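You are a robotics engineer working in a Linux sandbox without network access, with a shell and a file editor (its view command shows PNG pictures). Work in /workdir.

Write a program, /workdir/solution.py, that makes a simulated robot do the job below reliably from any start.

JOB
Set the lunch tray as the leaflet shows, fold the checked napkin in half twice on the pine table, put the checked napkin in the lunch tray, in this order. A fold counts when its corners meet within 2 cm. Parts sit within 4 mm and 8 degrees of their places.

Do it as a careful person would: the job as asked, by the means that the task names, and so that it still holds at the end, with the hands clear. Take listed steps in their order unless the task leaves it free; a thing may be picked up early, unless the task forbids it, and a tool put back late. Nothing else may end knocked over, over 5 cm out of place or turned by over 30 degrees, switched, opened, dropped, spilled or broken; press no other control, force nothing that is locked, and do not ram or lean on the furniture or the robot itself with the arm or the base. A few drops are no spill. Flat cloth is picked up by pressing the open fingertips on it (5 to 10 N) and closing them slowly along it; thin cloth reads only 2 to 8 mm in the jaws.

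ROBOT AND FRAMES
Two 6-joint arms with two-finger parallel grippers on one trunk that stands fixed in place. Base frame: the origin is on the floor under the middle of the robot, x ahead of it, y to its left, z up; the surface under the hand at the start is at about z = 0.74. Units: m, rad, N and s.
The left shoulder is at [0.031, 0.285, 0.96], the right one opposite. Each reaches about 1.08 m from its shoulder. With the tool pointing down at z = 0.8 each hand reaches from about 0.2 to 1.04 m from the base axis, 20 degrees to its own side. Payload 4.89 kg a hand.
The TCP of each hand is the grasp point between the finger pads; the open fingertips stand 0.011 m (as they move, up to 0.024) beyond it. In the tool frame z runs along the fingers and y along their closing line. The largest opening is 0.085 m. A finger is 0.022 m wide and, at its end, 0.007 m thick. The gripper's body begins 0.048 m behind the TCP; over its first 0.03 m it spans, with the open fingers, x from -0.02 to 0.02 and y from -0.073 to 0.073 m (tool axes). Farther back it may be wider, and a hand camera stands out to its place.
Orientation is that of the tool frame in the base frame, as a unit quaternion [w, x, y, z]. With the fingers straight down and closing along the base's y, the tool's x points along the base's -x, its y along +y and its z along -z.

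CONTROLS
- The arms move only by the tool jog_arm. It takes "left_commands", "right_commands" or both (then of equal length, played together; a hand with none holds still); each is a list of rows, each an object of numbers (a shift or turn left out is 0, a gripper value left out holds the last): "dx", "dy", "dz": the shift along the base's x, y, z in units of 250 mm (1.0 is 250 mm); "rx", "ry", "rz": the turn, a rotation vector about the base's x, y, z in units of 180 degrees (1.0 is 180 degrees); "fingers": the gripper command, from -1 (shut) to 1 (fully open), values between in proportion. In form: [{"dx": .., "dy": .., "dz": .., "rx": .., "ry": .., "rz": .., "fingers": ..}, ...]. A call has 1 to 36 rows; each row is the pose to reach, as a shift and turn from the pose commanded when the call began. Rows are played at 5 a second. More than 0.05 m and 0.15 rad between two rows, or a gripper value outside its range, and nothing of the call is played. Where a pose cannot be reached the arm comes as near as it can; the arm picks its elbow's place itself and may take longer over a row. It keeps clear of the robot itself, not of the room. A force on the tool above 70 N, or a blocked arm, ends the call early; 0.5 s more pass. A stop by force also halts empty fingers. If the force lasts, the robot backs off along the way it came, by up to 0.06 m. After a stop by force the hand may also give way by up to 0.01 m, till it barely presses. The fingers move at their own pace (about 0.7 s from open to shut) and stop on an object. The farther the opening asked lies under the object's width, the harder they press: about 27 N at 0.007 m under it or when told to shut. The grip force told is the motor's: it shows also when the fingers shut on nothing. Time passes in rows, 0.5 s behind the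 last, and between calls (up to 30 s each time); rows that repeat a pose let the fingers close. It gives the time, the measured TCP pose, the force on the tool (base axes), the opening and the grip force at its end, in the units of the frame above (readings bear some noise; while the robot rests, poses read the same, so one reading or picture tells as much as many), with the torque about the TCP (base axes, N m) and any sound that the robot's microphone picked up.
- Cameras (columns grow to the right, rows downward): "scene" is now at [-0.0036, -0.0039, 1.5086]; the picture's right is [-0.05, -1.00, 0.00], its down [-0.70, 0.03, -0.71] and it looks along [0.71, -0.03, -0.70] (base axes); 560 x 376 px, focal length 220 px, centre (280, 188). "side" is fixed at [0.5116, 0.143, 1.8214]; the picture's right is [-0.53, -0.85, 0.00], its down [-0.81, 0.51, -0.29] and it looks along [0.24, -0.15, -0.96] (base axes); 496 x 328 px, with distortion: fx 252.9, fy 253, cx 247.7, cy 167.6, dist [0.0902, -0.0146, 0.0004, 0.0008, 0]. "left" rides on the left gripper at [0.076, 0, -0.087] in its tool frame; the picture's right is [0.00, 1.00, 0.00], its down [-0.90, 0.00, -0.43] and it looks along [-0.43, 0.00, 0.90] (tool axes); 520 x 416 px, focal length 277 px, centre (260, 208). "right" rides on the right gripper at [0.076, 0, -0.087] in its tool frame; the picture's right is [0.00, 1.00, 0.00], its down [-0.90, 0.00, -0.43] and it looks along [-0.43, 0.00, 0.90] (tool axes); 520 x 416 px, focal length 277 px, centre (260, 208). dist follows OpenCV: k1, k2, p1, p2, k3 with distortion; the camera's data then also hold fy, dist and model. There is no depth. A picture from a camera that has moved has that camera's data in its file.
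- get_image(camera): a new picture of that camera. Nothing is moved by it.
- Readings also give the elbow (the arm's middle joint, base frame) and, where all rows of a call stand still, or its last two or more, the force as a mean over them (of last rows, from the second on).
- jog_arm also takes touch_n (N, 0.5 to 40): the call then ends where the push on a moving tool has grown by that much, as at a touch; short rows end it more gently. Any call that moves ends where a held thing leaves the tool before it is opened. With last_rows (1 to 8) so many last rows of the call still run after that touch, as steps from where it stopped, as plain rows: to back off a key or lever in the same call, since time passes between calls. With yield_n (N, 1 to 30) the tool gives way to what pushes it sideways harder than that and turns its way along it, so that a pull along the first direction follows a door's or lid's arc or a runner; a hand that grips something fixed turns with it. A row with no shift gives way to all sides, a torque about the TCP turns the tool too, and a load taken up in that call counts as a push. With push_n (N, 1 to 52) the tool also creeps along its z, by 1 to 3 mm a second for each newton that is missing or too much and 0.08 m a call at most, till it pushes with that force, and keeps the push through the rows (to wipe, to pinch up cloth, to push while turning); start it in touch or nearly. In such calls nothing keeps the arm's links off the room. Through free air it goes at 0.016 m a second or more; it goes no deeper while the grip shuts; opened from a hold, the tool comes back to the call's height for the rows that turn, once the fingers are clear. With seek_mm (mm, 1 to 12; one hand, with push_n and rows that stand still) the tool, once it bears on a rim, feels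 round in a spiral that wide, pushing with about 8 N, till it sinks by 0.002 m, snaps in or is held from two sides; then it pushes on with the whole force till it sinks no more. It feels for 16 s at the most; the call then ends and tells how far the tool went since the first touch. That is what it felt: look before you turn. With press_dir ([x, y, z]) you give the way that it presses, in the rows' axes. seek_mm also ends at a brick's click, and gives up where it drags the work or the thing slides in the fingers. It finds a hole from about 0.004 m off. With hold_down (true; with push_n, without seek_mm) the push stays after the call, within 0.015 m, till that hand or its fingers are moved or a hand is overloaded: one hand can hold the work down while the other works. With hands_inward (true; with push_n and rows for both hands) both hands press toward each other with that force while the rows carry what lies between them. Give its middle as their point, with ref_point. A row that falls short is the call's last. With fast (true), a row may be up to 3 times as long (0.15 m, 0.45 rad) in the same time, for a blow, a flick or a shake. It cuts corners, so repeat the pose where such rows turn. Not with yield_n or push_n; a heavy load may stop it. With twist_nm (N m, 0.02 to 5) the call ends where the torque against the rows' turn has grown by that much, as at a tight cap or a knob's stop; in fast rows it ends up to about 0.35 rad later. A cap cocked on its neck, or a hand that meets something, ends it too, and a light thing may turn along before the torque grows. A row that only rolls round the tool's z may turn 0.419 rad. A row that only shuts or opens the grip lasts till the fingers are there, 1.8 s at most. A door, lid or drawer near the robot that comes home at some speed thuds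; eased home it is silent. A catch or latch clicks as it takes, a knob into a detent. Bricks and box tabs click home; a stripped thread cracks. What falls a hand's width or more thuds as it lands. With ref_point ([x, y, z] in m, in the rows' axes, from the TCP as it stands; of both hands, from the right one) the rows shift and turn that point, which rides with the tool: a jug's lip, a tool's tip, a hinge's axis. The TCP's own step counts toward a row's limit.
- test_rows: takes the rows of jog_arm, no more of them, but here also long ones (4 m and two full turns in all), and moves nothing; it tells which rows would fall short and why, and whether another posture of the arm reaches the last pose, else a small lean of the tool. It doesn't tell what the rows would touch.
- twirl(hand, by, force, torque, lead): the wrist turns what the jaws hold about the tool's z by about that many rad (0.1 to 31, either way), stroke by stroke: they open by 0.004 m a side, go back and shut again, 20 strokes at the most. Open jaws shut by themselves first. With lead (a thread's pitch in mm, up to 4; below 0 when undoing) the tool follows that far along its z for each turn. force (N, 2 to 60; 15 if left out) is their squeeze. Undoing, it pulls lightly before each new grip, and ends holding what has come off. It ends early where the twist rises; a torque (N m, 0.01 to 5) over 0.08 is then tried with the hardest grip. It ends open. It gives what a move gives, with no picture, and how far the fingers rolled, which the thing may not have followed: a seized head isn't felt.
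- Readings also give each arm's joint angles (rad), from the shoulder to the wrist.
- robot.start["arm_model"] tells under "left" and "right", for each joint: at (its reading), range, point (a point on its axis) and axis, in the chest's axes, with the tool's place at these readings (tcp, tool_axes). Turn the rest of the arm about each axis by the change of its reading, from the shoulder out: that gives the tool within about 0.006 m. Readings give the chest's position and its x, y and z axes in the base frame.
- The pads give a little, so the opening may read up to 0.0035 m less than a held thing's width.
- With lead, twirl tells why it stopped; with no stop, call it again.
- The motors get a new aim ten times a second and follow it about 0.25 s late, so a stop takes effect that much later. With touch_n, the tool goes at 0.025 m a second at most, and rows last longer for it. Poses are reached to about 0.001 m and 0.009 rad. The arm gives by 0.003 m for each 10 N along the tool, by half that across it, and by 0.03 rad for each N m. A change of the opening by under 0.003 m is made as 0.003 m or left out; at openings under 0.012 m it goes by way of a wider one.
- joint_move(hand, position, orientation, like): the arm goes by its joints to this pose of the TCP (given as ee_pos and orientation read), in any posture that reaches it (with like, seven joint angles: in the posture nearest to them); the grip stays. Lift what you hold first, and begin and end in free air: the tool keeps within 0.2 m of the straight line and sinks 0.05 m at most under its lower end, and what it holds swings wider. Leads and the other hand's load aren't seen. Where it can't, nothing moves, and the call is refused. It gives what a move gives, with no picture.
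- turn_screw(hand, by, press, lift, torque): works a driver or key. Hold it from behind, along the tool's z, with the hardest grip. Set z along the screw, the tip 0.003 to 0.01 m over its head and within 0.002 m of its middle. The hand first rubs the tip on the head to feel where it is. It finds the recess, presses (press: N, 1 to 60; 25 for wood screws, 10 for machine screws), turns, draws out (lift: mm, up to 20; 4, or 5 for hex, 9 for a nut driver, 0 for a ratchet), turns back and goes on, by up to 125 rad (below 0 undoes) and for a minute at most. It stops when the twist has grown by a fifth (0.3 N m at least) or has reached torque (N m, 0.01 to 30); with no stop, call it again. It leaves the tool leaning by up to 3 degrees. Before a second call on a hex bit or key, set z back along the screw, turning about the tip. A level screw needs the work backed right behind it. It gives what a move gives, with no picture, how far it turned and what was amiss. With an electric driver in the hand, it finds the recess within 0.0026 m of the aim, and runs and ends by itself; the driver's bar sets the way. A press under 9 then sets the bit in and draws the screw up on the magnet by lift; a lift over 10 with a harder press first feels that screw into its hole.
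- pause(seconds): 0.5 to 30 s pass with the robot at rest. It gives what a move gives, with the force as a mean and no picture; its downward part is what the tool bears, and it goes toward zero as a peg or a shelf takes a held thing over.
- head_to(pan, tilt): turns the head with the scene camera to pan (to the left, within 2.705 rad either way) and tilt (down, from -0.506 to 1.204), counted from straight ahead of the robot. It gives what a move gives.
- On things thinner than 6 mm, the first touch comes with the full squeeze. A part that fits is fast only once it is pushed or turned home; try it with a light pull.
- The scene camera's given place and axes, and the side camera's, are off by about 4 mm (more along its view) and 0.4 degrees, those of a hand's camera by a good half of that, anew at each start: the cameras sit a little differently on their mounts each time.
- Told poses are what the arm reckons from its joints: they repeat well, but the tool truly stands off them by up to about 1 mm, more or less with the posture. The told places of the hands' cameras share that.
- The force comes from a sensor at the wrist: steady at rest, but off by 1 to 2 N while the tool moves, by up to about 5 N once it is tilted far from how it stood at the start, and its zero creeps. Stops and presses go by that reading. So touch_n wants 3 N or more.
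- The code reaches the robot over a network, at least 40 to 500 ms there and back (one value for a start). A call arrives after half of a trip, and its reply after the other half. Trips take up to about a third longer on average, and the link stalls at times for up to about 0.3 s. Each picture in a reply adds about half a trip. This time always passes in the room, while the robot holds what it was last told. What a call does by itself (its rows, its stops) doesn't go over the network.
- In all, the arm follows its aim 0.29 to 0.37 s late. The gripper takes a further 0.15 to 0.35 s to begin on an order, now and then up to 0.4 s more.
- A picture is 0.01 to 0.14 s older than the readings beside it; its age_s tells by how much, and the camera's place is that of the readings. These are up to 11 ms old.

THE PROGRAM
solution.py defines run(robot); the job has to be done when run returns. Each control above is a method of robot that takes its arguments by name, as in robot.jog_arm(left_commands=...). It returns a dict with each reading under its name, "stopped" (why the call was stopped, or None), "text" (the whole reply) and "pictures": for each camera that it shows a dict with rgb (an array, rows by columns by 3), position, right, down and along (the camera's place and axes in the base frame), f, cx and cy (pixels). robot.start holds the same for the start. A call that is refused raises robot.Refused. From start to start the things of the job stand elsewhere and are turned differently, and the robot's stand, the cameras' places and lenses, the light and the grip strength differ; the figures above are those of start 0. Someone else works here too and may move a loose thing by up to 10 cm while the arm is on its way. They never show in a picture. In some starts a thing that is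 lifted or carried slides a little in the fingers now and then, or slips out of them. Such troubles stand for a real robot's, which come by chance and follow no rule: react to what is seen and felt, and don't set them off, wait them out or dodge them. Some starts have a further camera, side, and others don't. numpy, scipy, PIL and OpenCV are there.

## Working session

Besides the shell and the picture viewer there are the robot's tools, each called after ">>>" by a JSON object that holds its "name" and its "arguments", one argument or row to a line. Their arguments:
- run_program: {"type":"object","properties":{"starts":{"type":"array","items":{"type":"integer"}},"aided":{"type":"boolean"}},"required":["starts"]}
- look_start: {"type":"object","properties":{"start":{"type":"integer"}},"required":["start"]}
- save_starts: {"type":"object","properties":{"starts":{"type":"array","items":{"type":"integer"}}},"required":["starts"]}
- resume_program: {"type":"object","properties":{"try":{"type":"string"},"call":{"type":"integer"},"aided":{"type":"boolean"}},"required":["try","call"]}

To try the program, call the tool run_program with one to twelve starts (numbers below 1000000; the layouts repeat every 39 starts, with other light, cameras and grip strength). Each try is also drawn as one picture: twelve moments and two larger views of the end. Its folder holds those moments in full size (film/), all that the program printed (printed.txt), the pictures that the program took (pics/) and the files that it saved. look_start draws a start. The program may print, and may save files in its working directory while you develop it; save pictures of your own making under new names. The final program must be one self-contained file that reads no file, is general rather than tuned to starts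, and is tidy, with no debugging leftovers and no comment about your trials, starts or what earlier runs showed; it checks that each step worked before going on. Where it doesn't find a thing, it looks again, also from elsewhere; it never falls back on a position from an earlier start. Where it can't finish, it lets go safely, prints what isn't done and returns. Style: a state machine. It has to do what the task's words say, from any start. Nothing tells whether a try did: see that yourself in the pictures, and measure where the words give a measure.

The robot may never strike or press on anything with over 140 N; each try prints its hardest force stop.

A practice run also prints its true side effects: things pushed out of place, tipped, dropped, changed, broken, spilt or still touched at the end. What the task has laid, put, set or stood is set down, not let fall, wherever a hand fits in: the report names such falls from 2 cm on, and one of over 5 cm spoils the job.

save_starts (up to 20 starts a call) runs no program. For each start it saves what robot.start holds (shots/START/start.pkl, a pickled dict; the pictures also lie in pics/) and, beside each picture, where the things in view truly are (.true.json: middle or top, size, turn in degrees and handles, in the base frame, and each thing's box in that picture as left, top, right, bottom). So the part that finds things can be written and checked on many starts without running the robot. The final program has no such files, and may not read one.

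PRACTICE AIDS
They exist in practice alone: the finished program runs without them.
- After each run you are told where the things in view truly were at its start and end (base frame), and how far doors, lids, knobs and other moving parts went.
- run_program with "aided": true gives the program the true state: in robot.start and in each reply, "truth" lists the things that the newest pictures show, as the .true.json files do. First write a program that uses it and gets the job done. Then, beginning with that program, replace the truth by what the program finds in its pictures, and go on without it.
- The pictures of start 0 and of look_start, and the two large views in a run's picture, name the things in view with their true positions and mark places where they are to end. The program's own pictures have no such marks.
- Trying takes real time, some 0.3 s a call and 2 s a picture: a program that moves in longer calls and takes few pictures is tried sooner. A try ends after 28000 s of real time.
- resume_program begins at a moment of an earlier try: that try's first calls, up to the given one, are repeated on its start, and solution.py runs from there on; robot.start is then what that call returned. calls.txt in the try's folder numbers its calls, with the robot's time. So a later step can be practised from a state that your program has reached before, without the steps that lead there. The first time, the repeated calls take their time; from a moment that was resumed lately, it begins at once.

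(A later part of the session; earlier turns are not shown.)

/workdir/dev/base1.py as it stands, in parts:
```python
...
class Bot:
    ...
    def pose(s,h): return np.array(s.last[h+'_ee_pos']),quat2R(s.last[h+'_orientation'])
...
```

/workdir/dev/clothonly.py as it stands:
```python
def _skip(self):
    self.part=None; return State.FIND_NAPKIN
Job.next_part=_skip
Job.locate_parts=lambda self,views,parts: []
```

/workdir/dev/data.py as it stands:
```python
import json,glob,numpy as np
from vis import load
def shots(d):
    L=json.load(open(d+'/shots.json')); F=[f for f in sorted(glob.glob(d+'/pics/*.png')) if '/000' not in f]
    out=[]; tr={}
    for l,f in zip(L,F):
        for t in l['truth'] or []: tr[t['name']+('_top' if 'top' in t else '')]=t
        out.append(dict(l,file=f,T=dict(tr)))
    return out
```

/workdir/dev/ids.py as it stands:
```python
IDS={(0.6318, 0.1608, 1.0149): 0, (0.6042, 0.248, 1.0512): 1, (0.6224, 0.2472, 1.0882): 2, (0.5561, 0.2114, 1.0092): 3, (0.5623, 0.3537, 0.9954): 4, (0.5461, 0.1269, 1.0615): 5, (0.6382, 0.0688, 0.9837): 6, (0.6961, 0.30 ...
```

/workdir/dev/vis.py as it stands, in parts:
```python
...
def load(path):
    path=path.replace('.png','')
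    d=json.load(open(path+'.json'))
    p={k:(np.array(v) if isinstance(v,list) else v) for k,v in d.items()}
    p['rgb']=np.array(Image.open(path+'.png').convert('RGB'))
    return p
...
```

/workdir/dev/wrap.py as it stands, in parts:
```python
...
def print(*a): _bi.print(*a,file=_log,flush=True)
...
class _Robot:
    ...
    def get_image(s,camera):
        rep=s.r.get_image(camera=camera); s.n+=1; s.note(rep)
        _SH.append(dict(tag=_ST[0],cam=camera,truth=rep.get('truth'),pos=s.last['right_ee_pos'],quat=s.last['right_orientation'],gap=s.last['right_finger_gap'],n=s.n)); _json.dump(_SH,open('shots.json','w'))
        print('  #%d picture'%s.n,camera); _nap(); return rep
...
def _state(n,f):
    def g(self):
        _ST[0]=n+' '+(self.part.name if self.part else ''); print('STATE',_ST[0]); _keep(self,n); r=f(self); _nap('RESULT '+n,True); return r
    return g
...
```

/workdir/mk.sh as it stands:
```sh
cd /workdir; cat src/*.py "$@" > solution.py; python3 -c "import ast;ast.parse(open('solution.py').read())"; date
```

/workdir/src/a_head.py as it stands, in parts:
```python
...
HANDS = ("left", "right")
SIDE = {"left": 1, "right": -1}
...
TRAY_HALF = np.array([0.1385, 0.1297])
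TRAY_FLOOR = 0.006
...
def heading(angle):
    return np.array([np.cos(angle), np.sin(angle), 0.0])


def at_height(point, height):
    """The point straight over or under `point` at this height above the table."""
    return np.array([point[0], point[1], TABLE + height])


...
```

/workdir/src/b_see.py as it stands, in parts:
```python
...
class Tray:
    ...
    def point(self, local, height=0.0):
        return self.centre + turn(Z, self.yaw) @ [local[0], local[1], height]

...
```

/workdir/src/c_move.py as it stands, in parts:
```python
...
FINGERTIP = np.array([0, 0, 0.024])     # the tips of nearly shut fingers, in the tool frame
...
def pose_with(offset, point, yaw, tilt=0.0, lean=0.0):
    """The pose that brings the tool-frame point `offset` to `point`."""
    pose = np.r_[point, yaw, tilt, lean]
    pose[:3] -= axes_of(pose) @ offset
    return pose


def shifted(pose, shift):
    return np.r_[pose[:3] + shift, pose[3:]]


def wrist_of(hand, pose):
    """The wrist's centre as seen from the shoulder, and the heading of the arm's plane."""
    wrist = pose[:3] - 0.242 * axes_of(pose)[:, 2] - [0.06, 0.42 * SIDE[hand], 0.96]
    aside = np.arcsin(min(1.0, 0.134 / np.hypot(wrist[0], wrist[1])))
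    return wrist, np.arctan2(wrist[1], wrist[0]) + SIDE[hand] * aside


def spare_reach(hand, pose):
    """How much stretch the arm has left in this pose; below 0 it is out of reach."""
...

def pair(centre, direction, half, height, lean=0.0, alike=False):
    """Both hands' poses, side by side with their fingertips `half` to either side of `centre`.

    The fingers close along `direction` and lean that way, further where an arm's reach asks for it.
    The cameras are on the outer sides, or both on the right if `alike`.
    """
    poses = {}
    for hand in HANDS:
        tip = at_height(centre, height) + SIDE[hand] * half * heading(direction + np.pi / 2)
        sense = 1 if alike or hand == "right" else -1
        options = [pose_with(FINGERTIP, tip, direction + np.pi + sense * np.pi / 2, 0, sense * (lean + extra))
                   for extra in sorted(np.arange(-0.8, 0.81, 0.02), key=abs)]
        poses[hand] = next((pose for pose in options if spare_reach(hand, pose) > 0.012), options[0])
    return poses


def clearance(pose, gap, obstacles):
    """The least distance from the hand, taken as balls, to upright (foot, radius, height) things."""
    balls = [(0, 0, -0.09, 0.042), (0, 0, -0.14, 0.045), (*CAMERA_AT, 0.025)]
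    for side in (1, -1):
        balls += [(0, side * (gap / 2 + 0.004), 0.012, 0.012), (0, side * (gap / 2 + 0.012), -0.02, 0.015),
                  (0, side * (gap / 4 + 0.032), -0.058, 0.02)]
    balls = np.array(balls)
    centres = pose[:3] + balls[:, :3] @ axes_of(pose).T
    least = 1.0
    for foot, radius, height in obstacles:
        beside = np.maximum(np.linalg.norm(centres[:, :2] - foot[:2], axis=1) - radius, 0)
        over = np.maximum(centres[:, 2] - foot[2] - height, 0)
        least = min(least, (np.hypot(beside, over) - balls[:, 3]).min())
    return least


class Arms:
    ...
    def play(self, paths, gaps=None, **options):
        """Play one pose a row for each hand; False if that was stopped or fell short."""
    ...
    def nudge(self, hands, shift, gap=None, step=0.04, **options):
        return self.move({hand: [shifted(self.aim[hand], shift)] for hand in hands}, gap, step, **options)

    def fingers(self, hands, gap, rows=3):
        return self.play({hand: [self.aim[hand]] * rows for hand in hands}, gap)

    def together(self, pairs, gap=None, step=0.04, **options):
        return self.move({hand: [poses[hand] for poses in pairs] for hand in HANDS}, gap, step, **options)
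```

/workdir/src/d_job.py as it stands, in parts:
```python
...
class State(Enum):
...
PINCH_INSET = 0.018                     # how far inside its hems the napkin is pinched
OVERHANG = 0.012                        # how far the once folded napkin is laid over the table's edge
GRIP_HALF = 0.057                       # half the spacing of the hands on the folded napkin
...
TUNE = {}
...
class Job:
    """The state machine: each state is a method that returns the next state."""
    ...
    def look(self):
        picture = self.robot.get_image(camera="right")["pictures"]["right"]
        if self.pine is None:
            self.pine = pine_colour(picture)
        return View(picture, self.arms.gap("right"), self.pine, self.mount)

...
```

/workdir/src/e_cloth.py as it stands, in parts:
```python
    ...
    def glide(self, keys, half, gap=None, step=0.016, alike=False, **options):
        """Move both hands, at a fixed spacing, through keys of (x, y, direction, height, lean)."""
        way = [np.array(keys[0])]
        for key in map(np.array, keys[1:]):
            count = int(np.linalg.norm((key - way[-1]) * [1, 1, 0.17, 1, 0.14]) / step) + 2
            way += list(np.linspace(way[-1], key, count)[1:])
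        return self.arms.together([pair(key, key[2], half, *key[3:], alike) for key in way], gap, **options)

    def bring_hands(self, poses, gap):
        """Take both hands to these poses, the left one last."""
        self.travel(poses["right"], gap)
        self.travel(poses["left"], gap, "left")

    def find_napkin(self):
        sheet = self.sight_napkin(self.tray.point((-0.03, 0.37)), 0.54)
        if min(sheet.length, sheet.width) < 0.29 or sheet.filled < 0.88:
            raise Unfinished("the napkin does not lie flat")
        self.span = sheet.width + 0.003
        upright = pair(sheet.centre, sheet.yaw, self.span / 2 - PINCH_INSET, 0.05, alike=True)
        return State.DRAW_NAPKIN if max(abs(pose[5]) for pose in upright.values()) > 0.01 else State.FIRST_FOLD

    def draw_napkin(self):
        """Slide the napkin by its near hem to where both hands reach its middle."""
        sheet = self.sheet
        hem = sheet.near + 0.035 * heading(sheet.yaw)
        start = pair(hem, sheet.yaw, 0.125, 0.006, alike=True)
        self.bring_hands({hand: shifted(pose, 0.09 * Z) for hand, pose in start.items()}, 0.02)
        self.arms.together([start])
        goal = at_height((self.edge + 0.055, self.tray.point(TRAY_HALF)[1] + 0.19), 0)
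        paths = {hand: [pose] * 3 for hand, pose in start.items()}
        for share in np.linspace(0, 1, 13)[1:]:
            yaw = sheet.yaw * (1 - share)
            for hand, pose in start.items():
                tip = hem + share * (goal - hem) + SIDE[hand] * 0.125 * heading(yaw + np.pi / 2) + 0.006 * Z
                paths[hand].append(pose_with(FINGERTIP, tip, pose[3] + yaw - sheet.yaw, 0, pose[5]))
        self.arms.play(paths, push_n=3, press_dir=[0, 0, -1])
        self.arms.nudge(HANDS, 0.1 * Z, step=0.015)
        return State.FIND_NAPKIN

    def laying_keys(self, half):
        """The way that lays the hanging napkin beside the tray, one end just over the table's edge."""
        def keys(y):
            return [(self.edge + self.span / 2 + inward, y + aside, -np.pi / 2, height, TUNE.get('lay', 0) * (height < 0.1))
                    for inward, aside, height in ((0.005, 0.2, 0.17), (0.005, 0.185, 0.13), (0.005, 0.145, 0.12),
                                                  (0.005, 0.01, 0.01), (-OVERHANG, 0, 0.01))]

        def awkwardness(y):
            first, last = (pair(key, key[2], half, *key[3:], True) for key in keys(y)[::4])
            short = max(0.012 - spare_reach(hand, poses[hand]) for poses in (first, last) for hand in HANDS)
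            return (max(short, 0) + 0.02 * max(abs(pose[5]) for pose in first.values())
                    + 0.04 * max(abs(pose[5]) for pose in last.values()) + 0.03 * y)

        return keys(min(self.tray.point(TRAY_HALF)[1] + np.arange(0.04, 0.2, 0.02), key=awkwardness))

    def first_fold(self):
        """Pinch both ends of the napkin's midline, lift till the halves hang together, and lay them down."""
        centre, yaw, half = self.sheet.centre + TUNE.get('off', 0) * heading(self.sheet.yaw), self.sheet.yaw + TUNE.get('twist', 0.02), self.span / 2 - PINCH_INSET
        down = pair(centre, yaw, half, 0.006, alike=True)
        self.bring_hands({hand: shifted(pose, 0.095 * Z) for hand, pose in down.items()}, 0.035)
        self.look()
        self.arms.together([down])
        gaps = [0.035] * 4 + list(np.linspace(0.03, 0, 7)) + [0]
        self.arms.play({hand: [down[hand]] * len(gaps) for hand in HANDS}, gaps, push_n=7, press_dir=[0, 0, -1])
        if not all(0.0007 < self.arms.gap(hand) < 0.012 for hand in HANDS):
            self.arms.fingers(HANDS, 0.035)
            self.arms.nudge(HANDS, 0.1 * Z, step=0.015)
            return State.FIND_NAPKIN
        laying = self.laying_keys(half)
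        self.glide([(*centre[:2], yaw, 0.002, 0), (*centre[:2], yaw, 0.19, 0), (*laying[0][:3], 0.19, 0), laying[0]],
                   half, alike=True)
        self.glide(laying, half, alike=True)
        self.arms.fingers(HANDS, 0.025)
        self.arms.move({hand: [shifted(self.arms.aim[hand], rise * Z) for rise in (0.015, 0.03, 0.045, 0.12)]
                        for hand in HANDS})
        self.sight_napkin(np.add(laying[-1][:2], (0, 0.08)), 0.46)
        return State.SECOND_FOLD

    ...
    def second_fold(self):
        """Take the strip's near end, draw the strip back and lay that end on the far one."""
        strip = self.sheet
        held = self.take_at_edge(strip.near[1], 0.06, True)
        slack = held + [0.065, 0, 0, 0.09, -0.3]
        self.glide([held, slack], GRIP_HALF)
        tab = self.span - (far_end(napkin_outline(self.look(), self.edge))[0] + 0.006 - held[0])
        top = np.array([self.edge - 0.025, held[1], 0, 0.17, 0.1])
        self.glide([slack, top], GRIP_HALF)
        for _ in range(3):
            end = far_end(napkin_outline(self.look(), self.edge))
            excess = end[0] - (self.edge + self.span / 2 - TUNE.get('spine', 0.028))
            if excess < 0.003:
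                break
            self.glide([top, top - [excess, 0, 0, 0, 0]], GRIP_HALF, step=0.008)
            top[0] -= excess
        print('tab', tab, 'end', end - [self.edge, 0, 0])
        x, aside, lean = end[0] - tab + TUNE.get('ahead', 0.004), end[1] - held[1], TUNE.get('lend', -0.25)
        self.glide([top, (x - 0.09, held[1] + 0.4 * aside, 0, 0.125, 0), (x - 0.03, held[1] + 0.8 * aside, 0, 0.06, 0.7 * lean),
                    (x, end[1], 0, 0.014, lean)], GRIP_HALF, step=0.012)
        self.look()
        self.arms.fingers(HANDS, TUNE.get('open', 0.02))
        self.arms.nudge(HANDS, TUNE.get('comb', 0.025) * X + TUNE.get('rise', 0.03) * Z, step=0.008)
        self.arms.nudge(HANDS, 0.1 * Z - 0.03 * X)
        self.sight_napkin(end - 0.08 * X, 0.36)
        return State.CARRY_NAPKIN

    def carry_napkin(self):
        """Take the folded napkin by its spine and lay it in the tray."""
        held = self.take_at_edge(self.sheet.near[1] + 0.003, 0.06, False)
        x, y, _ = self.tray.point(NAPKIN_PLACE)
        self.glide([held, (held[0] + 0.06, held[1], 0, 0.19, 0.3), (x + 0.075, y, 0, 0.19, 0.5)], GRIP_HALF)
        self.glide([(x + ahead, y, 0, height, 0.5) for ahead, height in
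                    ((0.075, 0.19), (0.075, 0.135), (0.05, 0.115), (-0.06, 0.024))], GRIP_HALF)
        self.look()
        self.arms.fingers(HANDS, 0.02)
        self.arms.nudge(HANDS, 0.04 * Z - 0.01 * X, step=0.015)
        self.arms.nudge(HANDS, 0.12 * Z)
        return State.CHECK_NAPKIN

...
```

```bash
cd /workdir && cat dev/t_nap.py dev/flat.py | head -50; python3 - <<'E'
import json
sh=json.load(open('runs/027_start8/shots.json'))
print([t for t in sh[5]['truth'] if 'napkin' in t['name']])
E
```

```text
import sys,glob,time; sys.path.insert(0,'dev')
exec(open('src/a_head.py').read()+open('src/b_see.py').read())
from data import *
from PIL import Image
np.set_printoptions(precision=1,suppress=True,linewidth=200)
def views(d,mount=np.zeros(6)):
    sh=[s for s in shots(d) if s['cam']=='right']; P=[load(s['file']) for s in sh]; pine=pine_colour(P[0])
    return sh,[View(p,s['gap'],pine,mount) for p,s in zip(P,sh)]
def draw(v,o):
    im=v.picture['rgb'].copy()
    if o is not None: cv2.polylines(im,[v.project(o+0.002*Z).round().astype(np.int32)],True,(0,255,255))
    return im
if __name__=='__main__':
    for d in sorted(glob.glob('runs/022_*')):
        sh,V=views(d); T=search_tray(V[0],PARTS); m,T=calibrate(V[:5],T)
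        print(d[-4:],'%.1f'%(1000*(near_edge(V[:5])-sh[3]['T']['pine table_top']['top'][0]+0.355)),(T.centre-np.array(sh[3]['T']['pine table_top']['top'])+[0.098,0.225,0])*1000)
    ims=[]
    for d in sorted(glob.glob('runs/020_*')):
        sh,V=views(d); t=time.time(); o=napkin_outline(V[1]); S=Sheet(o); print((S.corners-sh[1]['T']['checked napkin']['own_corners'])[:,:2].ravel()*1000,S.length,S.width,S.filled,time.time()-t); ims.append(draw(V[1],o))
    Image.fromarray(np.hstack(ims)).save('tmp/a.png')
exec(open('dev/t_nap.py').read().split("if __name__")[0])
ims=[]
for d in sys.argv[1:]:
    sh,V=views(d); T=search_tray(V[0],PARTS); m,T=calibrate(V[:5],T)
    s,v=[(s,v) for s,v in zip(sh,V) if 'FIND_NAPKIN' in s['tag']][0]; v.remount(m)
    C=np.array(s['T']['checked napkin']['own_corners']); c=C.mean(0); ex=C[2]+C[3]-C[0]-C[1]; ex/=np.linalg.norm(ex); ey=np.cross(Z,ex)
    u=np.arange(-0.18,0.18,0.0005); P=c+u[::-1,None,None]*ex+u[None,::-1,None]*ey+0.001*Z
    im=cv2.remap(v.picture['rgb'],v.project(P).astype(np.float32),None,cv2.INTER_CUBIC); im[360,::2]=(0,255,255)
    for w in (-0.143,0.143): cv2.rectangle(im,(int(360+2000*(w-0.011)),360-35),(int(360+2000*(w+0.011)),360+35),(0,0,255),1)
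    ims.append(im)
Image.fromarray(np.hstack(ims)).save('tmp/b.png')
[{'name': 'checked napkin', 'centre': [0.783, 0.3, 0.74], 'corners': [[0.617, 0.468, 0.741], [0.617, 0.145, 0.741], [0.939, 0.139, 0.741], [0.939, 0.462, 0.741]], 'top_z': 0.743, 'own_corners': [[0.617, 0.468, 0.741], [0.617, 0.145, 0.741], [0.939, 0.139, 0.741], [0.939, 0.462, 0.741]], 'lies_open': 1.0}]
```

```bash
cd /workdir && python3 - <<'E'
import json
sh=json.load(open('runs/027_start11/shots.json'))
for s in sh[5:]:
    print(s['tag'],[{k:v for k,v in t.items() if k not in('corners','own_corners','name')} for t in s['truth'] if 'napkin' in t['name']])
E
python3 dev/flat.py runs/027_start30 runs/027_start11
```

```text
FIND_NAPKIN  [{'centre': [0.773, 0.235, 0.74], 'top_z': 0.743, 'lies_open': 1.0}]
FIRST_FOLD  [{'centre': [0.773, 0.235, 0.74], 'top_z': 0.743, 'lies_open': 1.0}]
FIRST_FOLD  [{'centre': [0.682, 0.088, 0.741], 'top_z': 0.752, 'lies_open': 0.54}]
SECOND_FOLD  [{'centre': [0.682, 0.088, 0.741], 'top_z': 0.752, 'lies_open': 0.54}]
SECOND_FOLD  [{'centre': [0.667, 0.09, 0.742], 'top_z': 0.763, 'lies_open': 0.52}]
SECOND_FOLD  [{'centre': [0.667, 0.09, 0.742], 'top_z': 0.763, 'lies_open': 0.52}]
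SECOND_FOLD  [{'centre': [0.682, 0.09, 0.764], 'top_z': 0.856, 'lies_open': 0.4}]
SECOND_FOLD  [{'centre': [0.566, 0.089, 0.802], 'top_z': 0.935, 'lies_open': 0.32}]
SECOND_FOLD  [{'centre': [0.545, 0.089, 0.802], 'top_z': 0.934, 'lies_open': 0.32}]
SECOND_FOLD  [{'centre': [0.543, 0.089, 0.803], 'top_z': 0.935, 'lies_open': 0.33}]
SECOND_FOLD  [{'centre': [0.596, 0.088, 0.746], 'top_z': 0.78, 'lies_open': 0.25}]
SECOND_FOLD  [{'centre': [0.597, 0.088, 0.743], 'top_z': 0.762, 'lies_open': 0.27}]
CARRY_NAPKIN  [{'centre': [0.605, 0.089, 0.744], 'top_z': 0.77, 'lies_open': 0.27}]
CARRY_NAPKIN  [{'centre': [0.597, 0.089, 0.743], 'top_z': 0.765, 'lies_open': 0.26}]
CARRY_NAPKIN  [{'centre': [0.597, 0.089, 0.743], 'top_z': 0.765, 'lies_open': 0.26}]
CARRY_NAPKIN  [{'centre': [0.761, -0.127, 0.751], 'top_z': 0.785, 'lies_open': 0.26}]
CHECK_NAPKIN  [{'centre': [0.76, -0.126, 0.749], 'top_z': 0.764, 'lies_open': 0.28}]
```

View /workdir/tmp/b.png

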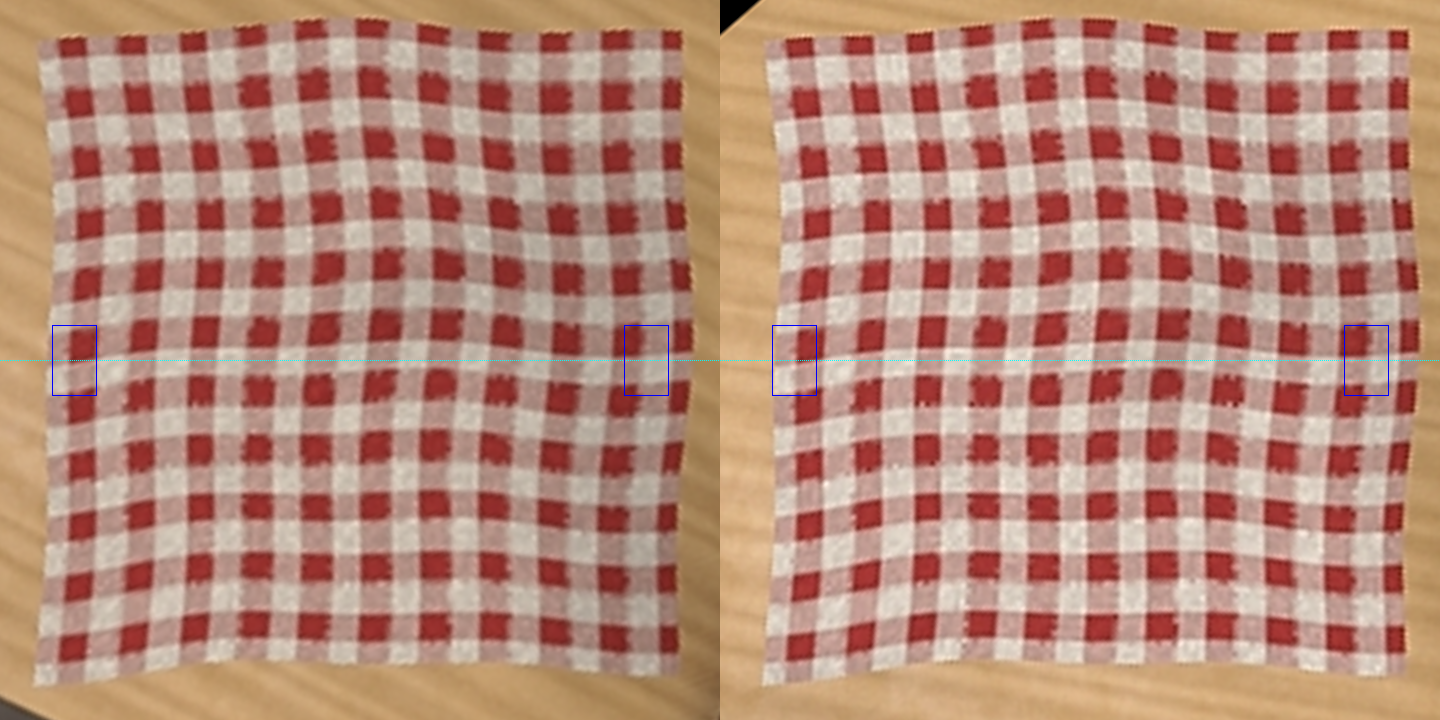

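```bash
cd /workdir && cat > dev/rel.py <<'E'
import sys,re,glob,json,numpy as np
def naps(l): return np.array([list(map(int,t.split())) for t in re.findall(r'\(([-\d ]+)\)',l)])
for d in sorted(sum((glob.glob('runs/%s_*'%r) for r in sys.argv[1:]),[])):
    L=open(d+'/log.txt').read().split('\n'); s=d[5:].replace('start','').ljust(9)+(L[0][5:] if L[0].startswith('TUNE') and len(L[0])>8 else '')
    for i,l in enumerate(L):
        m=re.match(r'RESULT (FIRST|SECOND|CARRY)',l)
        if m:
            C=naps(l)
            if m[1]=='FIRST': s+=' |F n%d,%d 0-3(%d %d) 1-2(%d %d)'%(C[1,0],C[2,0],*(C[0]-C[3])[:2],*(C[1]-C[2])[:2])
            else: s+=' |%s '%m[1][0]+''.join('(%d %d)'%tuple((C[k]-C[0])[:2]) for k in (1,2,3))+' z%d =%s'%(C[:,2].max(),l.split()[-1])
        if re.search(r' l11 .* r11 ',l): s+=' g%s'%'/'.join(str(int(x)) for x in re.findall(r'g0\.(\d+)',l))
        if re.search('Not fin|CRASH|Error|STOP',l): s+='\n      !! '+re.sub(r'F?\[[^]]*\]','',l)[:150]+'\n'
    print(s)
E
python3 dev/rel.py 025 027
```

```text
025_16    |F n-11,-16 0-3(6 15) 1-2(5 2) g44/28 |S (1 -4)(0 -6)(-4 -14) z3 =15 g40/24 |C (1 -12)(-1 -12)(-5 -16) z10 =17
025_19    |F n-16,-22 0-3(10 8) 1-2(6 8) g41/37 |S (0 -5)(-12 -11)(-9 -8) z19 =24 g44/59 |C (0 -12)(-14 -16)(-12 -13) z24 =27
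025_26    |F n-17,-19 0-3(10 7) 1-2(2 12) g99/64 |S (5 -9)(-5 -18)(-11 -7) z17 =24 g35/88 |C (5 -13)(-6 -20)(-14 -11) z22 =25
025_30    |F n-12,-18 0-3(11 9) 1-2(6 1) g40/29 |S (0 -4)(-3 -4)(-5 -12) z4 =13 g40/33 |C (-3 3)(-5 6)(-5 -15) z8 =21
025_35    |F n-12,-21 0-3(11 8) 1-2(9 13) g92/48 |S (3 -1)(3 -13)(-9 -9) z9 =15 g64/81 |C (1 -3)(0 -11)(-13 -13) z16 =18
025_9     |F n-11,-18 0-3(10 8) 1-2(7 3) g32/36 |S (-2 -5)(-3 -7)(-1 -13) z4 =13 g92/36 |C (4 -5)(12 49)(-60 33) z7 =74
027_11    |F n-3,-10 0-3(10 10) 1-2(7 4) g36/36 |S (5 -2)(4 -6)(-7 -11) z3 =15 g40/32 |C (0 0)(-1 2)(-3 -17) z8 =19
027_16   {'lay': -0.5} |F n12,6 0-3(6 13) 1-2(6 2) g16/24 |S (-84 -127)(4 0)(-5 -12) z3 =155 g36/80 |C (-34 -65)(-6 -5)(-6 -19) z8 =73
027_19   {'lay': -0.5} |F n-10,-15 0-3(10 8) 1-2(5 0) g22/33 |S (1 -4)(-1 -5)(-5 -12) z3 =13 g59/37 |C (-1 -13)(-5 -11)(-10 -13) z11 =16
027_26   {'lay': -0.5} |F n-8,-15 0-3(9 13) 1-2(7 4) g32/35 |S (9 -4)(8 -7)(-6 -14) z2 =18 g35/35 |C (5 -4)(5 -4)(-10 -16) z9 =19
027_30    |F n-7,-20 0-3(15 6) 1-2(13 19) g35/35 |S (-1 -3)(6 -22)(-15 -5) z2 =27 g33/88 |C (0 -12)(-6 -21)(-51 -11) z11 =52
027_35    |F n-7,-18 0-3(13 7) 1-2(11 21) g20/45 |S (-1 0)(2 -19)(-13 -7) z4 =19 g28/81 |C (4 -5)(1 -17)(-11 -12) z10 =17
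027_8    {'lay': -0.5} |F n-6,-13 0-3(10 8) 1-2(7 1) g42/27 |S (0 -3)(0 -4)(-8 -9) z3 =12 g46/23 |C (0 -11)(-2 -13)(-26 -23) z18 =35
027_9     |F n-5,-15 0-3(11 9) 1-2(10 8) g41/24 |S (6 -4)(6 -10)(-8 -10) z3 =15 g41/92 |C (4 -10)(1 -14)(-10 -15) z9 =18
```

```bash
cd /workdir && cat > dev/exp16.py <<'E'

def _rel(tag):
    C=(np.array(TRUTH['checked napkin']['own_corners'])*1000).round().astype(int)
    print('REL %-14s'%tag,'0-3',(C[0]-C[3]),'1-2',(C[1]-C[2]),'z',C[:,2]-740)
def _ff(self):
    centre, yaw, half = self.sheet.centre, self.sheet.yaw + 0.012, self.span / 2 - PINCH_INSET
    down = pair(centre, yaw, half, 0.006, alike=True)
    self.bring_hands({hand: shifted(pose, 0.095 * Z) for hand, pose in down.items()}, 0.035)
    self.arms.together([down])
    gaps = [0.035] * 4 + list(np.linspace(0.03, 0, 7)) + [0]
    self.arms.play({hand: [down[hand]] * len(gaps) for hand in HANDS}, gaps, push_n=7, press_dir=[0, 0, -1])
    y=self.tray.point(TRAY_HALF)[1]+0.06; x=self.edge+self.span/2+0.015
    K=lambda aside,h,lean=0,dx=0,hf=0:(x+dx,y+aside,-np.pi/2,h,lean)
    self.glide([(*centre[:2], yaw, 0.002, 0), (*centre[:2], yaw, 0.19, 0), K(0.28,0.19)], half, alike=True)
    last=K(0.28,0.19)
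    for name,lean,hf in (('plain',0,0),('lean-.5',-0.5,0),('lean-.9',-0.9,0),('slack',0,-0.006),('taut',0,0.003),('lean+.4',0.4,0)):
        h=half+hf
        self.glide([last,K(0.28,0.19),K(0.27,0.165)],h,alike=True); _rel(name+' hang')
        self.glide([K(0.27,0.165),K(0.19,0.135)],h,alike=True); _rel('touch')
        self.glide([K(0.19,0.135),K(0.13,0.08,lean/2)],h,alike=True); _rel('half')
        self.glide([K(0.13,0.08,lean/2),K(0.06,0.01,lean)],h,alike=True); _rel('down')
        self.glide([K(0.06,0.01,lean),K(0.0,0.01,lean)],h,alike=True); _rel('drag')
        self.glide([K(0.0,0.01,lean),K(0.0,0.01,lean,-0.02)],h,alike=True); _rel('side')
        self.glide([K(0.0,0.01,lean,-0.02),K(0.12,0.19)],h,alike=True); last=K(0.12,0.19)
    return State.DONE
Job.first_fold=_state('FIRST_FOLD',_ff)
E
sh mk.sh dev/wrap.py dev/clothonly.py dev/ids.py dev/exp16.py
```

```text
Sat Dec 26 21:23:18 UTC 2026
```

>>> {"name": "run_program", "arguments": {
  "starts": [11,30],
  "aided": true
}}

```text
start 11: the program ran to its end; ended at 160 s after 62 calls; force stops 0; side effects: lunch napkin is still touched; picture: runs/028_start11/film.png
truly, at the start (base frame, m): olive jar middle [0.631, -0.333, 0.766], turned -105.0 degrees; tiramisu jar middle [0.596, -0.091, 0.771], turned -83.0 degrees; small glass middle [0.777, -0.394, 0.777], turned 115.0 degrees; lemonade bottle middle [0.899, -0.452, 0.809], turned 117.0 degrees; salt cellar middle [0.9, -0.365, 0.768], turned 26.0 degrees; pepper pot middle [0.604, -0.178, 0.768], turned 105.0 degrees; checked napkin middle [0.773, 0.235, 0.74], its own corners [[0.584, 0.376, 0.741], [0.632, 0.057, 0.741], [0.952, 0.099, 0.741], [0.903, 0.419, 0.741]], 100% lying open; pine table top [0.892, 0.08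, 0.74], turned -90.0 degrees; lunch tray top [0.763, -0.123, 0.746], turned -90.0 degrees; lunch tray middle [0.794, -0.145, 0.754], turned -90.0 degrees
truly, at the end (base frame, m): olive jar middle [0.631, -0.333, 0.766], turned -105.0 degrees; tiramisu jar middle [0.599, -0.099, 0.771], turned -80.0 degrees; small glass middle [0.777, -0.394, 0.777], turned 115.0 degrees; lemonade bottle middle [0.899, -0.452, 0.809], turned 117.0 degrees; salt cellar middle [0.9, -0.365, 0.768], turned 26.0 degrees; pepper pot middle [0.604, -0.178, 0.768], turned 105.0 degrees; checked napkin middle [0.707, 0.161, 0.859], its own corners [[0.877, 0.162, 0.779], [0.555, 0.163, 0.784], [0.544, 0.153, 0.785], [0.857, 0.143, 0.785]], 7% lying open; pine table top [0.892, 0.08, 0.74], turned -90.0 degrees; lunch tray top [0.763, -0.123, 0.746], turned -90.0 degrees; leaflet middle [1.116, 0.166, 0.873], turned -88.0 degrees; lunch tray middle [0.794, -0.145, 0.754], turned -90.0 degrees

start 30: the program ran to its end; ended at 161 s after 63 calls; force stops 0; side effects: lunch napkin is still touched; picture: runs/028_start30/film.png
truly, at the start (base frame, m): olive jar middle [0.607, -0.153, 0.766], turned -106.0 degrees; tiramisu jar middle [0.584, -0.238, 0.771], turned 163.0 degrees; small glass middle [0.678, -0.473, 0.777], turned -105.0 degrees; lemonade bottle middle [0.818, -0.486, 0.809], turned 110.0 degrees; salt cellar middle [0.626, -0.371, 0.768], turned 4.0 degrees; pepper pot middle [0.908, -0.375, 0.768], turned 63.0 degrees; checked napkin middle [0.769, 0.175, 0.74], its own corners [[0.546, 0.252, 0.741], [0.688, -0.038, 0.741], [0.981, 0.099, 0.741], [0.838, 0.389, 0.741]], 100% lying open; pine table top [0.892, 0.03, 0.74], turned -90.0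 degrees; lunch tray top [0.763, -0.173, 0.746], turned -90.0 degrees; lunch tray middle [0.794, -0.195, 0.754], turned -90.0 degrees
truly, at the end (base frame, m): olive jar middle [0.607, -0.153, 0.766], turned -106.0 degrees; tiramisu jar middle [0.584, -0.238, 0.771], turned 163.0 degrees; small glass middle [0.678, -0.473, 0.777], turned -105.0 degrees; lemonade bottle middle [0.818, -0.486, 0.809], turned 110.0 degrees; salt cellar middle [0.626, -0.371, 0.768], turned 4.0 degrees; pepper pot middle [0.908, -0.375, 0.768], turned 63.0 degrees; checked napkin middle [0.706, 0.113, 0.857], its own corners [[0.877, 0.123, 0.778], [0.554, 0.117, 0.78], [0.544, 0.108, 0.781], [0.856, 0.1, 0.783]], 8% lying open; pine table top [0.892, 0.03, 0.74], turned -90.0 degrees; lunch tray top [0.763, -0.173, 0.746], turned -90.0 degrees; leaflet middle [1.115, -0.055, 0.873], turned -94.0 degrees; lunch tray middle [0.794, -0.195, 0.754], turned -90.0 degrees
```

```bash
cd /workdir && paste <(grep -h -E 'REL|CRASH|Not fin' runs/028_start11/log.txt | sed -E 's/ +/ /g') <(grep -h -E 'REL|CRASH|Not fin' runs/028_start30/log.txt | sed -E 's/ +/ /g; s/REL.*0-3/ || /')
```

```text
REL plain hang 0-3 [12 10 -2] 1-2 [9 9 1] z [15 13 12 17]	 ||  [14 11 0] 1-2 [12 12 -1] z [15 14 15 15]
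REL touch 0-3 [ 8 14 -1] 1-2 [9 3 0] z [1 1 1 2]	 ||  [11 12 -1] 1-2 [12 6 0] z [1 1 1 2]
REL half 0-3 [ 7 12 1] 1-2 [9 3 1] z [2 2 1 1]	 ||  [10 10 1] 1-2 [12 5 1] z [2 2 1 1]
REL down 0-3 [9 9 1] 1-2 [9 3 1] z [2 2 1 1]	 ||  [12 8 1] 1-2 [12 8 1] z [2 2 1 1]
REL drag 0-3 [9 9 1] 1-2 [9 3 1] z [2 2 1 1]	 ||  [12 8 1] 1-2 [12 8 1] z [2 2 1 1]
REL side 0-3 [9 9 1] 1-2 [9 3 1] z [2 2 1 1]	 ||  [12 8 1] 1-2 [11 9 2] z [2 2 0 1]
REL lean-.5 hang 0-3 [12 9 -3] 1-2 [10 8 1] z [14 13 12 17]	 ||  [15 11 0] 1-2 [11 13 -2] z [15 15 17 15]
REL touch 0-3 [15 31 0] 1-2 [9 4 0] z [1 1 1 1]	 ||  [11 13 -1] 1-2 [12 6 0] z [1 1 1 2]
REL half 0-3 [ 9 11 1] 1-2 [10 3 1] z [2 2 1 1]	 ||  [10 13 1] 1-2 [12 5 1] z [2 2 1 1]
REL down 0-3 [9 8 1] 1-2 [9 1 1] z [2 2 1 1]	 ||  [12 8 1] 1-2 [11 4 1] z [2 2 1 1]
REL drag 0-3 [10 8 1] 1-2 [9 1 1] z [2 2 1 1]	 ||  [11 8 1] 1-2 [10 4 1] z [2 2 1 1]
REL side 0-3 [9 8 1] 1-2 [9 1 1] z [2 2 1 1]	 ||  [11 8 1] 1-2 [10 3 1] z [2 2 1 1]
REL lean-.9 hang 0-3 [14 8 -2] 1-2 [9 8 1] z [15 14 13 17]	 ||  [16 5 0] 1-2 [12 17 -1] z [15 14 15 15]
REL touch 0-3 [16 31 0] 1-2 [10 3 0] z [1 1 1 1]	 ||  [12 11 0] 1-2 [12 6 0] z [1 1 1 1]
REL half 0-3 [ 9 10 1] 1-2 [9 2 1] z [2 2 1 1]	 ||  [11 10 1] 1-2 [11 5 1] z [2 2 1 1]
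REL down 0-3 [10 8 1] 1-2 [9 0 1] z [2 2 1 1]	 ||  [12 8 1] 1-2 [10 2 1] z [2 2 1 1]
REL drag 0-3 [11 8 1] 1-2 [ 8 -1 1] z [2 2 1 1]	 ||  [12 7 1] 1-2 [10 2 1] z [2 2 1 1]
REL side 0-3 [10 8 1] 1-2 [ 8 -1 1] z [2 2 1 1]	 ||  [12 8 1] 1-2 [10 2 1] z [2 2 1 1]
REL slack hang 0-3 [16 9 -4] 1-2 [12 18 2] z [15 21 19 19]	 ||  [14 3 -3] 1-2 [12 4 0] z [15 15 15 18]
REL touch 0-3 [13 11 0] 1-2 [12 3 0] z [1 1 1 1]	 ||  [13 9 0] 1-2 [13 3 0] z [1 1 1 1]
REL half 0-3 [12 9 1] 1-2 [12 2 1] z [2 2 1 1]	 ||  [13 9 1] 1-2 [13 2 1] z [2 2 1 1]
REL down 0-3 [13 7 0] 1-2 [13 2 1] z [1 2 1 1]	 ||  [14 4 0] 1-2 [13 5 1] z [1 2 1 1]
REL drag 0-3 [13 7 0] 1-2 [12 2 1] z [1 2 1 1]	 ||  [14 4 0] 1-2 [12 5 1] z [1 2 1 1]
REL side 0-3 [13 7 0] 1-2 [11 3 1] z [1 2 1 1]	 ||  [13 5 1] 1-2 [12 5 1] z [2 2 1 1]
REL taut hang 0-3 [21 25 -2] 1-2 [13 17 0] z [15 21 21 17]	 ||  [19 19 -2] 1-2 [10 18 0] z [13 17 17 15]
REL touch 0-3 [11 16 0] 1-2 [10 7 0] z [1 1 1 1]	 ||  [17 28 0] 1-2 [10 8 0] z [1 1 1 1]
REL half 0-3 [11 14 0] 1-2 [10 4 1] z [1 2 1 1]	 ||  [12 12 0] 1-2 [11 6 1] z [1 2 1 1]
REL down 0-3 [12 9 1] 1-2 [11 4 1] z [2 2 1 1]	 ||  [13 8 0] 1-2 [11 5 1] z [1 2 1 1]
REL drag 0-3 [11 8 1] 1-2 [10 4 1] z [2 2 1 1]	 ||  [13 8 0] 1-2 [11 5 1] z [1 2 1 1]
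REL side 0-3 [12 9 1] 1-2 [10 4 1] z [2 2 1 1]	 ||  [13 9 1] 1-2 [11 5 1] z [2 2 1 1]
REL lean+.4 hang 0-3 [16 13 -4] 1-2 [13 13 0] z [14 19 19 18]	 ||  [17 7 -4] 1-2 [11 14 0] z [13 15 15 17]
REL touch 0-3 [11 11 0] 1-2 [11 4 0] z [1 1 1 1]	 ||  [12 11 0] 1-2 [12 3 0] z [1 1 1 1]
REL half 0-3 [11 10 1] 1-2 [12 4 1] z [2 2 1 1]	 ||  [12 10 1] 1-2 [12 4 1] z [2 2 1 1]
REL down 0-3 [10 14 0] 1-2 [10 5 1] z [1 2 1 1]	 ||  [11 19 0] 1-2 [10 6 1] z [1 2 1 1]
REL drag 0-3 [10 17 0] 1-2 [11 4 1] z [1 2 1 1]	 ||  [11 20 0] 1-2 [11 7 1] z [1 2 1 1]
REL side 0-3 [10 17 0] 1-2 [10 5 1] z [1 2 1 1]	 ||  [10 19 0] 1-2 [10 7 2] z [1 2 0 1]
```

```bash
cd /workdir && python3 - <<'E'
import re
s=open('src/c_move.py').read()
old=s[s.index("def pair("):s.index("def clearance(")]
new='''def pair(centre, direction, half, height, lean=0.0, alike=False):
    """Both hands' poses, side by side with their fingertips `half` to either side of `centre`.

    The fingers close along `direction` and lean that way; where an arm's reach asks for it they
    also swing away from its shoulder.  The cameras are on the outer sides, or both on the right if `alike`.
    """
    poses = {}
    for hand in HANDS:
        tip = at_height(centre, height) + SIDE[hand] * half * heading(direction + np.pi / 2)
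        sense = 1 if alike or hand == "right" else -1
        yaw = direction + np.pi + sense * np.pi / 2
        away = heading(wrist_of(hand, pose_with(FINGERTIP, tip, yaw, 0, sense * lean))[1] - yaw)
        options = [pose_with(FINGERTIP, tip, yaw, swing * away[0], sense * lean + swing * away[1])
                   for swing in np.arange(0, 0.81, 0.02)]
        poses[hand] = next((pose for pose in options if spare_reach(hand, pose) > 0.012), options[0])
    return poses


'''
open('src/c_move.py','w').write(s.replace(old,new))
s=open('src/e_cloth.py').read()
s=s.replace("max(abs(pose[5]) for pose in upright.values()) > 0.01","any(pose[4:].any() for pose in upright.values())")
s=s.replace("pose[3] + yaw - sheet.yaw, 0, pose[5]))","pose[3] + yaw - sheet.yaw, *pose[4:]))")
old=s[s.index("    def laying_keys("):s.index("    def first_fold(")]
s=s.replace(old,'')
s=s.replace('''        laying = self.laying_keys(half)
        self.glide([(*centre[:2], yaw, 0.002, 0), (*centre[:2], yaw, 0.19, 0), (*laying[0][:3], 0.19, 0), laying[0]],
                   half, alike=True)
        self.glide(laying, half, alike=True)
''','''        x, y = self.edge + self.span / 2, self.tray.point(TRAY_HALF)[1] + 0.04
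        laying = [(x + inward, y + aside, -np.pi / 2, height, lean) for inward, aside, height, lean in (
            (0.005, 0.24, 0.19, 0), (0.005, 0.23, 0.165, 0), (0.005, 0.15, 0.135, 0), (0.005, 0.09, 0.08, -0.2),
            (0.005, 0.01, 0.01, TUNE.get('lay', -0.4)), (-OVERHANG, 0, 0.01, TUNE.get('lay', -0.4)))]
        self.glide([(*centre[:2], yaw, 0.002, 0), (*centre[:2], yaw, 0.19, 0), laying[0]], half, alike=True)
        self.glide(laying, half, alike=True)
''')
s=s.replace("TUNE.get('twist', 0.02)","TUNE.get('twist', 0.016)").replace("TUNE.get('ahead', 0.004)","TUNE.get('ahead', 0.0)")
old=s[s.index("        self.glide([held, (held[0] + 0.06, held[1], 0, 0.19, 0.3)"):s.index("        self.look()\n        self.arms.fingers(HANDS, 0.02)\n        self.arms.nudge(HANDS, 0.04 * Z")]
new='''        hang = self.sheet.far[0] - held[0] + TRAY_FLOOR
        print('hang', hang)
        self.glide([held, (held[0] + 0.06, held[1], 0, 0.2, 0.3), (x + 0.085, y, 0, 0.2, 0.5)], GRIP_HALF)
        self.glide([(x + ahead, y, 0, height, 0.5) for ahead, height in
                    ((0.085, 0.2), (0.085, hang + 0.004), (0.03, hang - 0.018), (-0.025, 0.075), (-0.07, 0.024))], GRIP_HALF)
'''
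s=s.replace(old,new)
s=s.replace("        self.look()\n        self.robot.get_image(camera='left')\n","")
open('src/e_cloth.py','w').write(s)
E
cat > dev/t_reach.py <<'E'
exec(''.join(open('src/%s.py'%n).read() for n in ('a_head','b_see','c_move')))
np.set_printoptions(precision=2,suppress=True,linewidth=200)
for tx in (0.842,0.92,0.992):
  for ty in (-0.02,0.08,0.18):
    E=tx-0.36; y=ty-0.225+0.13+0.04; x=E+0.161; s=''
    def f(p): return '%s%s%s'%(p['left'][4:],p['right'][4:],'' if min(spare_reach(h,p[h]) for h in HANDS)>0.01 else '!!')
    for inw,a,h,l in ((0.005,0.24,0.19,0),(0.005,0.01,0.01,-0.4)): s+=f(pair((x+inw,y+a),-np.pi/2,0.143,h,l,True))+' | '
    for xx,h,l in ((E-0.06,0.17,0.1),(E+0.12,0.014,-0.25)): s+=f(pair((xx,y+0.08),0,0.057,h,l))+' | '
    s+=f(pair((tx-0.129+0.085,ty-0.203),0,0.057,0.2,0.5))
    print(tx,ty,s)
E
python3 dev/t_reach.py
```

```text
0.842 -0.02 [-0.  0.][-0.  0.] | [-0.1  -0.34][-0.  -0.4] | [-0.  -0.1][-0.   0.1] | [-0.    0.25][-0.   -0.25] | [-0.  -0.5][-0.   0.5]
0.842 0.08 [-0.  0.][-0.  0.] | [-0.  -0.4][-0.  -0.4] | [-0.  -0.1][-0.   0.1] | [-0.    0.25][-0.   -0.25] | [-0.  -0.5][-0.   0.5]
0.842 0.18 [-0.  0.][-0.05 -0.06] | [-0.  -0.4][-0.  -0.4] | [-0.  -0.1][-0.   0.1] | [-0.    0.25][-0.   -0.25] | [-0.  -0.5][-0.   0.5]
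0.92 -0.02 [-0.  0.][-0.  0.] | [-0.32 -0.23][-0.  -0.4] | [-0.  -0.1][-0.   0.1] | [-0.    0.25][-0.   -0.25] | [-0.04 -0.57][-0.   0.5]
0.92 0.08 [-0.  0.][-0.  0.] | [-0.13 -0.35][-0.  -0.4] | [-0.  -0.1][-0.   0.1] | [-0.    0.25][-0.   -0.25] | [-0.  -0.5][-0.   0.5]
0.92 0.18 [-0.  0.][-0.16 -0.18] | [-0.  -0.4][-0.  -0.4] | [-0.  -0.1][-0.   0.1] | [-0.    0.25][-0.   -0.25] | [-0.  -0.5][-0.   0.5]
0.992 -0.02 [-0.14  0.02][-0.  0.] | [-0.57 -0.11][-0.  -0.4] | [-0.  -0.1][-0.   0.1] | [-0.    0.25][-0.   -0.25] | [-0.22 -0.88][-0.   0.5]
0.992 0.08 [-0.06  0.  ][-0.08 -0.06] | [-0.37 -0.25][-0.  -0.4] | [-0.  -0.1][-0.   0.1] | [-0.    0.25][-0.   -0.25] | [-0.03 -0.57][-0.   0.5]
0.992 0.18 [-0.02 -0.  ][-0.28 -0.28] | [-0.19 -0.35][-0.  -0.4] | [-0.  -0.1][-0.   0.1] | [-0.    0.25][-0.07 -0.13] | [-0.  -0.5][-0.   0.5]
```

```bash
cd /workdir && python3 - <<'E'
s=open('src/e_cloth.py').read()
old=s[s.index("        x, y = self.edge + self.span / 2, self.tray"):s.index("        self.glide([(*centre[:2], yaw, 0.002, 0)")]
new='''        x = self.edge + self.span / 2
        for y in self.tray.point(TRAY_HALF)[1] + np.arange(0.04, 0.2, 0.01):
            if abs(pair((x + 0.005, y), -np.pi / 2, half, 0.01, -0.25, True)["left"][4]) < 0.2:
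                break
        laying = [(x + inward, y + aside, -np.pi / 2, height, lean) for inward, aside, height, lean in (
            (0.005, 0.24, 0.19, 0), (0.005, 0.23, 0.165, 0), (0.005, 0.15, 0.135, 0), (0.005, 0.09, 0.08, -0.1),
            (0.005, 0.01, 0.01, -0.25), (-OVERHANG, 0, 0.01, -0.25))]
'''
open('src/e_cloth.py','w').write(s.replace(old,new))
E
python3 - <<'E'
import json,glob
for k in range(39):
    f=glob.glob('/workdir/shots/%d/pics/*scene.true.json'%k)
    if not f: continue
    T=json.load(open(f[0])); T=T if isinstance(T,list) else T.get('things',T)
    t=[t for t in T if t['name']=='pine table'][0]['top']; print(k,t[:2],end='; ')
E
sh mk.sh dev/wrap.py dev/clothonly.py dev/ids.py
```

```text
0 [0.992, -0.02]; 1 [0.842, 0.18]; 2 [0.842, 0.13]; 3 [0.942, 0.08]; 4 [0.892, 0.18]; 5 [0.992, 0.08]; 6 [0.992, -0.02]; 7 [0.942, 0.13]; 8 [0.942, 0.18]; 9 [0.942, 0.08]; 10 [0.892, 0.03]; 11 [0.892, 0.08]; 12 [0.992, 0.13]; 13 [0.942, 0.18]; 14 [0.942, -0.02]; 15 [0.942, 0.13]; 16 [0.992, 0.03]; 17 [0.842, -0.02]; 18 [0.842, 0.08]; 19 [0.942, 0.08]; 20 [0.992, 0.08]; 21 [0.942, 0.13]; 22 [0.942, 0.18]; 23 [0.842, 0.08]; 24 [0.842, 0.13]; 25 [0.842, 0.13]; 26 [0.942, 0.03]; 27 [0.992, 0.08]; 28 [0.992, 0.03]; 29 [0.942, 0.18]; 30 [0.892, 0.03]; 31 [0.992, 0.08]; 32 [0.842, 0.03]; 33 [0.892, 0.03]; 34 [0.892, 0.13]; 35 [0.942, 0.03]; 36 [0.942, 0.08]; 37 [0.892, 0.03]; 38 [0.842, 0.18]; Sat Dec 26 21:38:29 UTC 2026
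```

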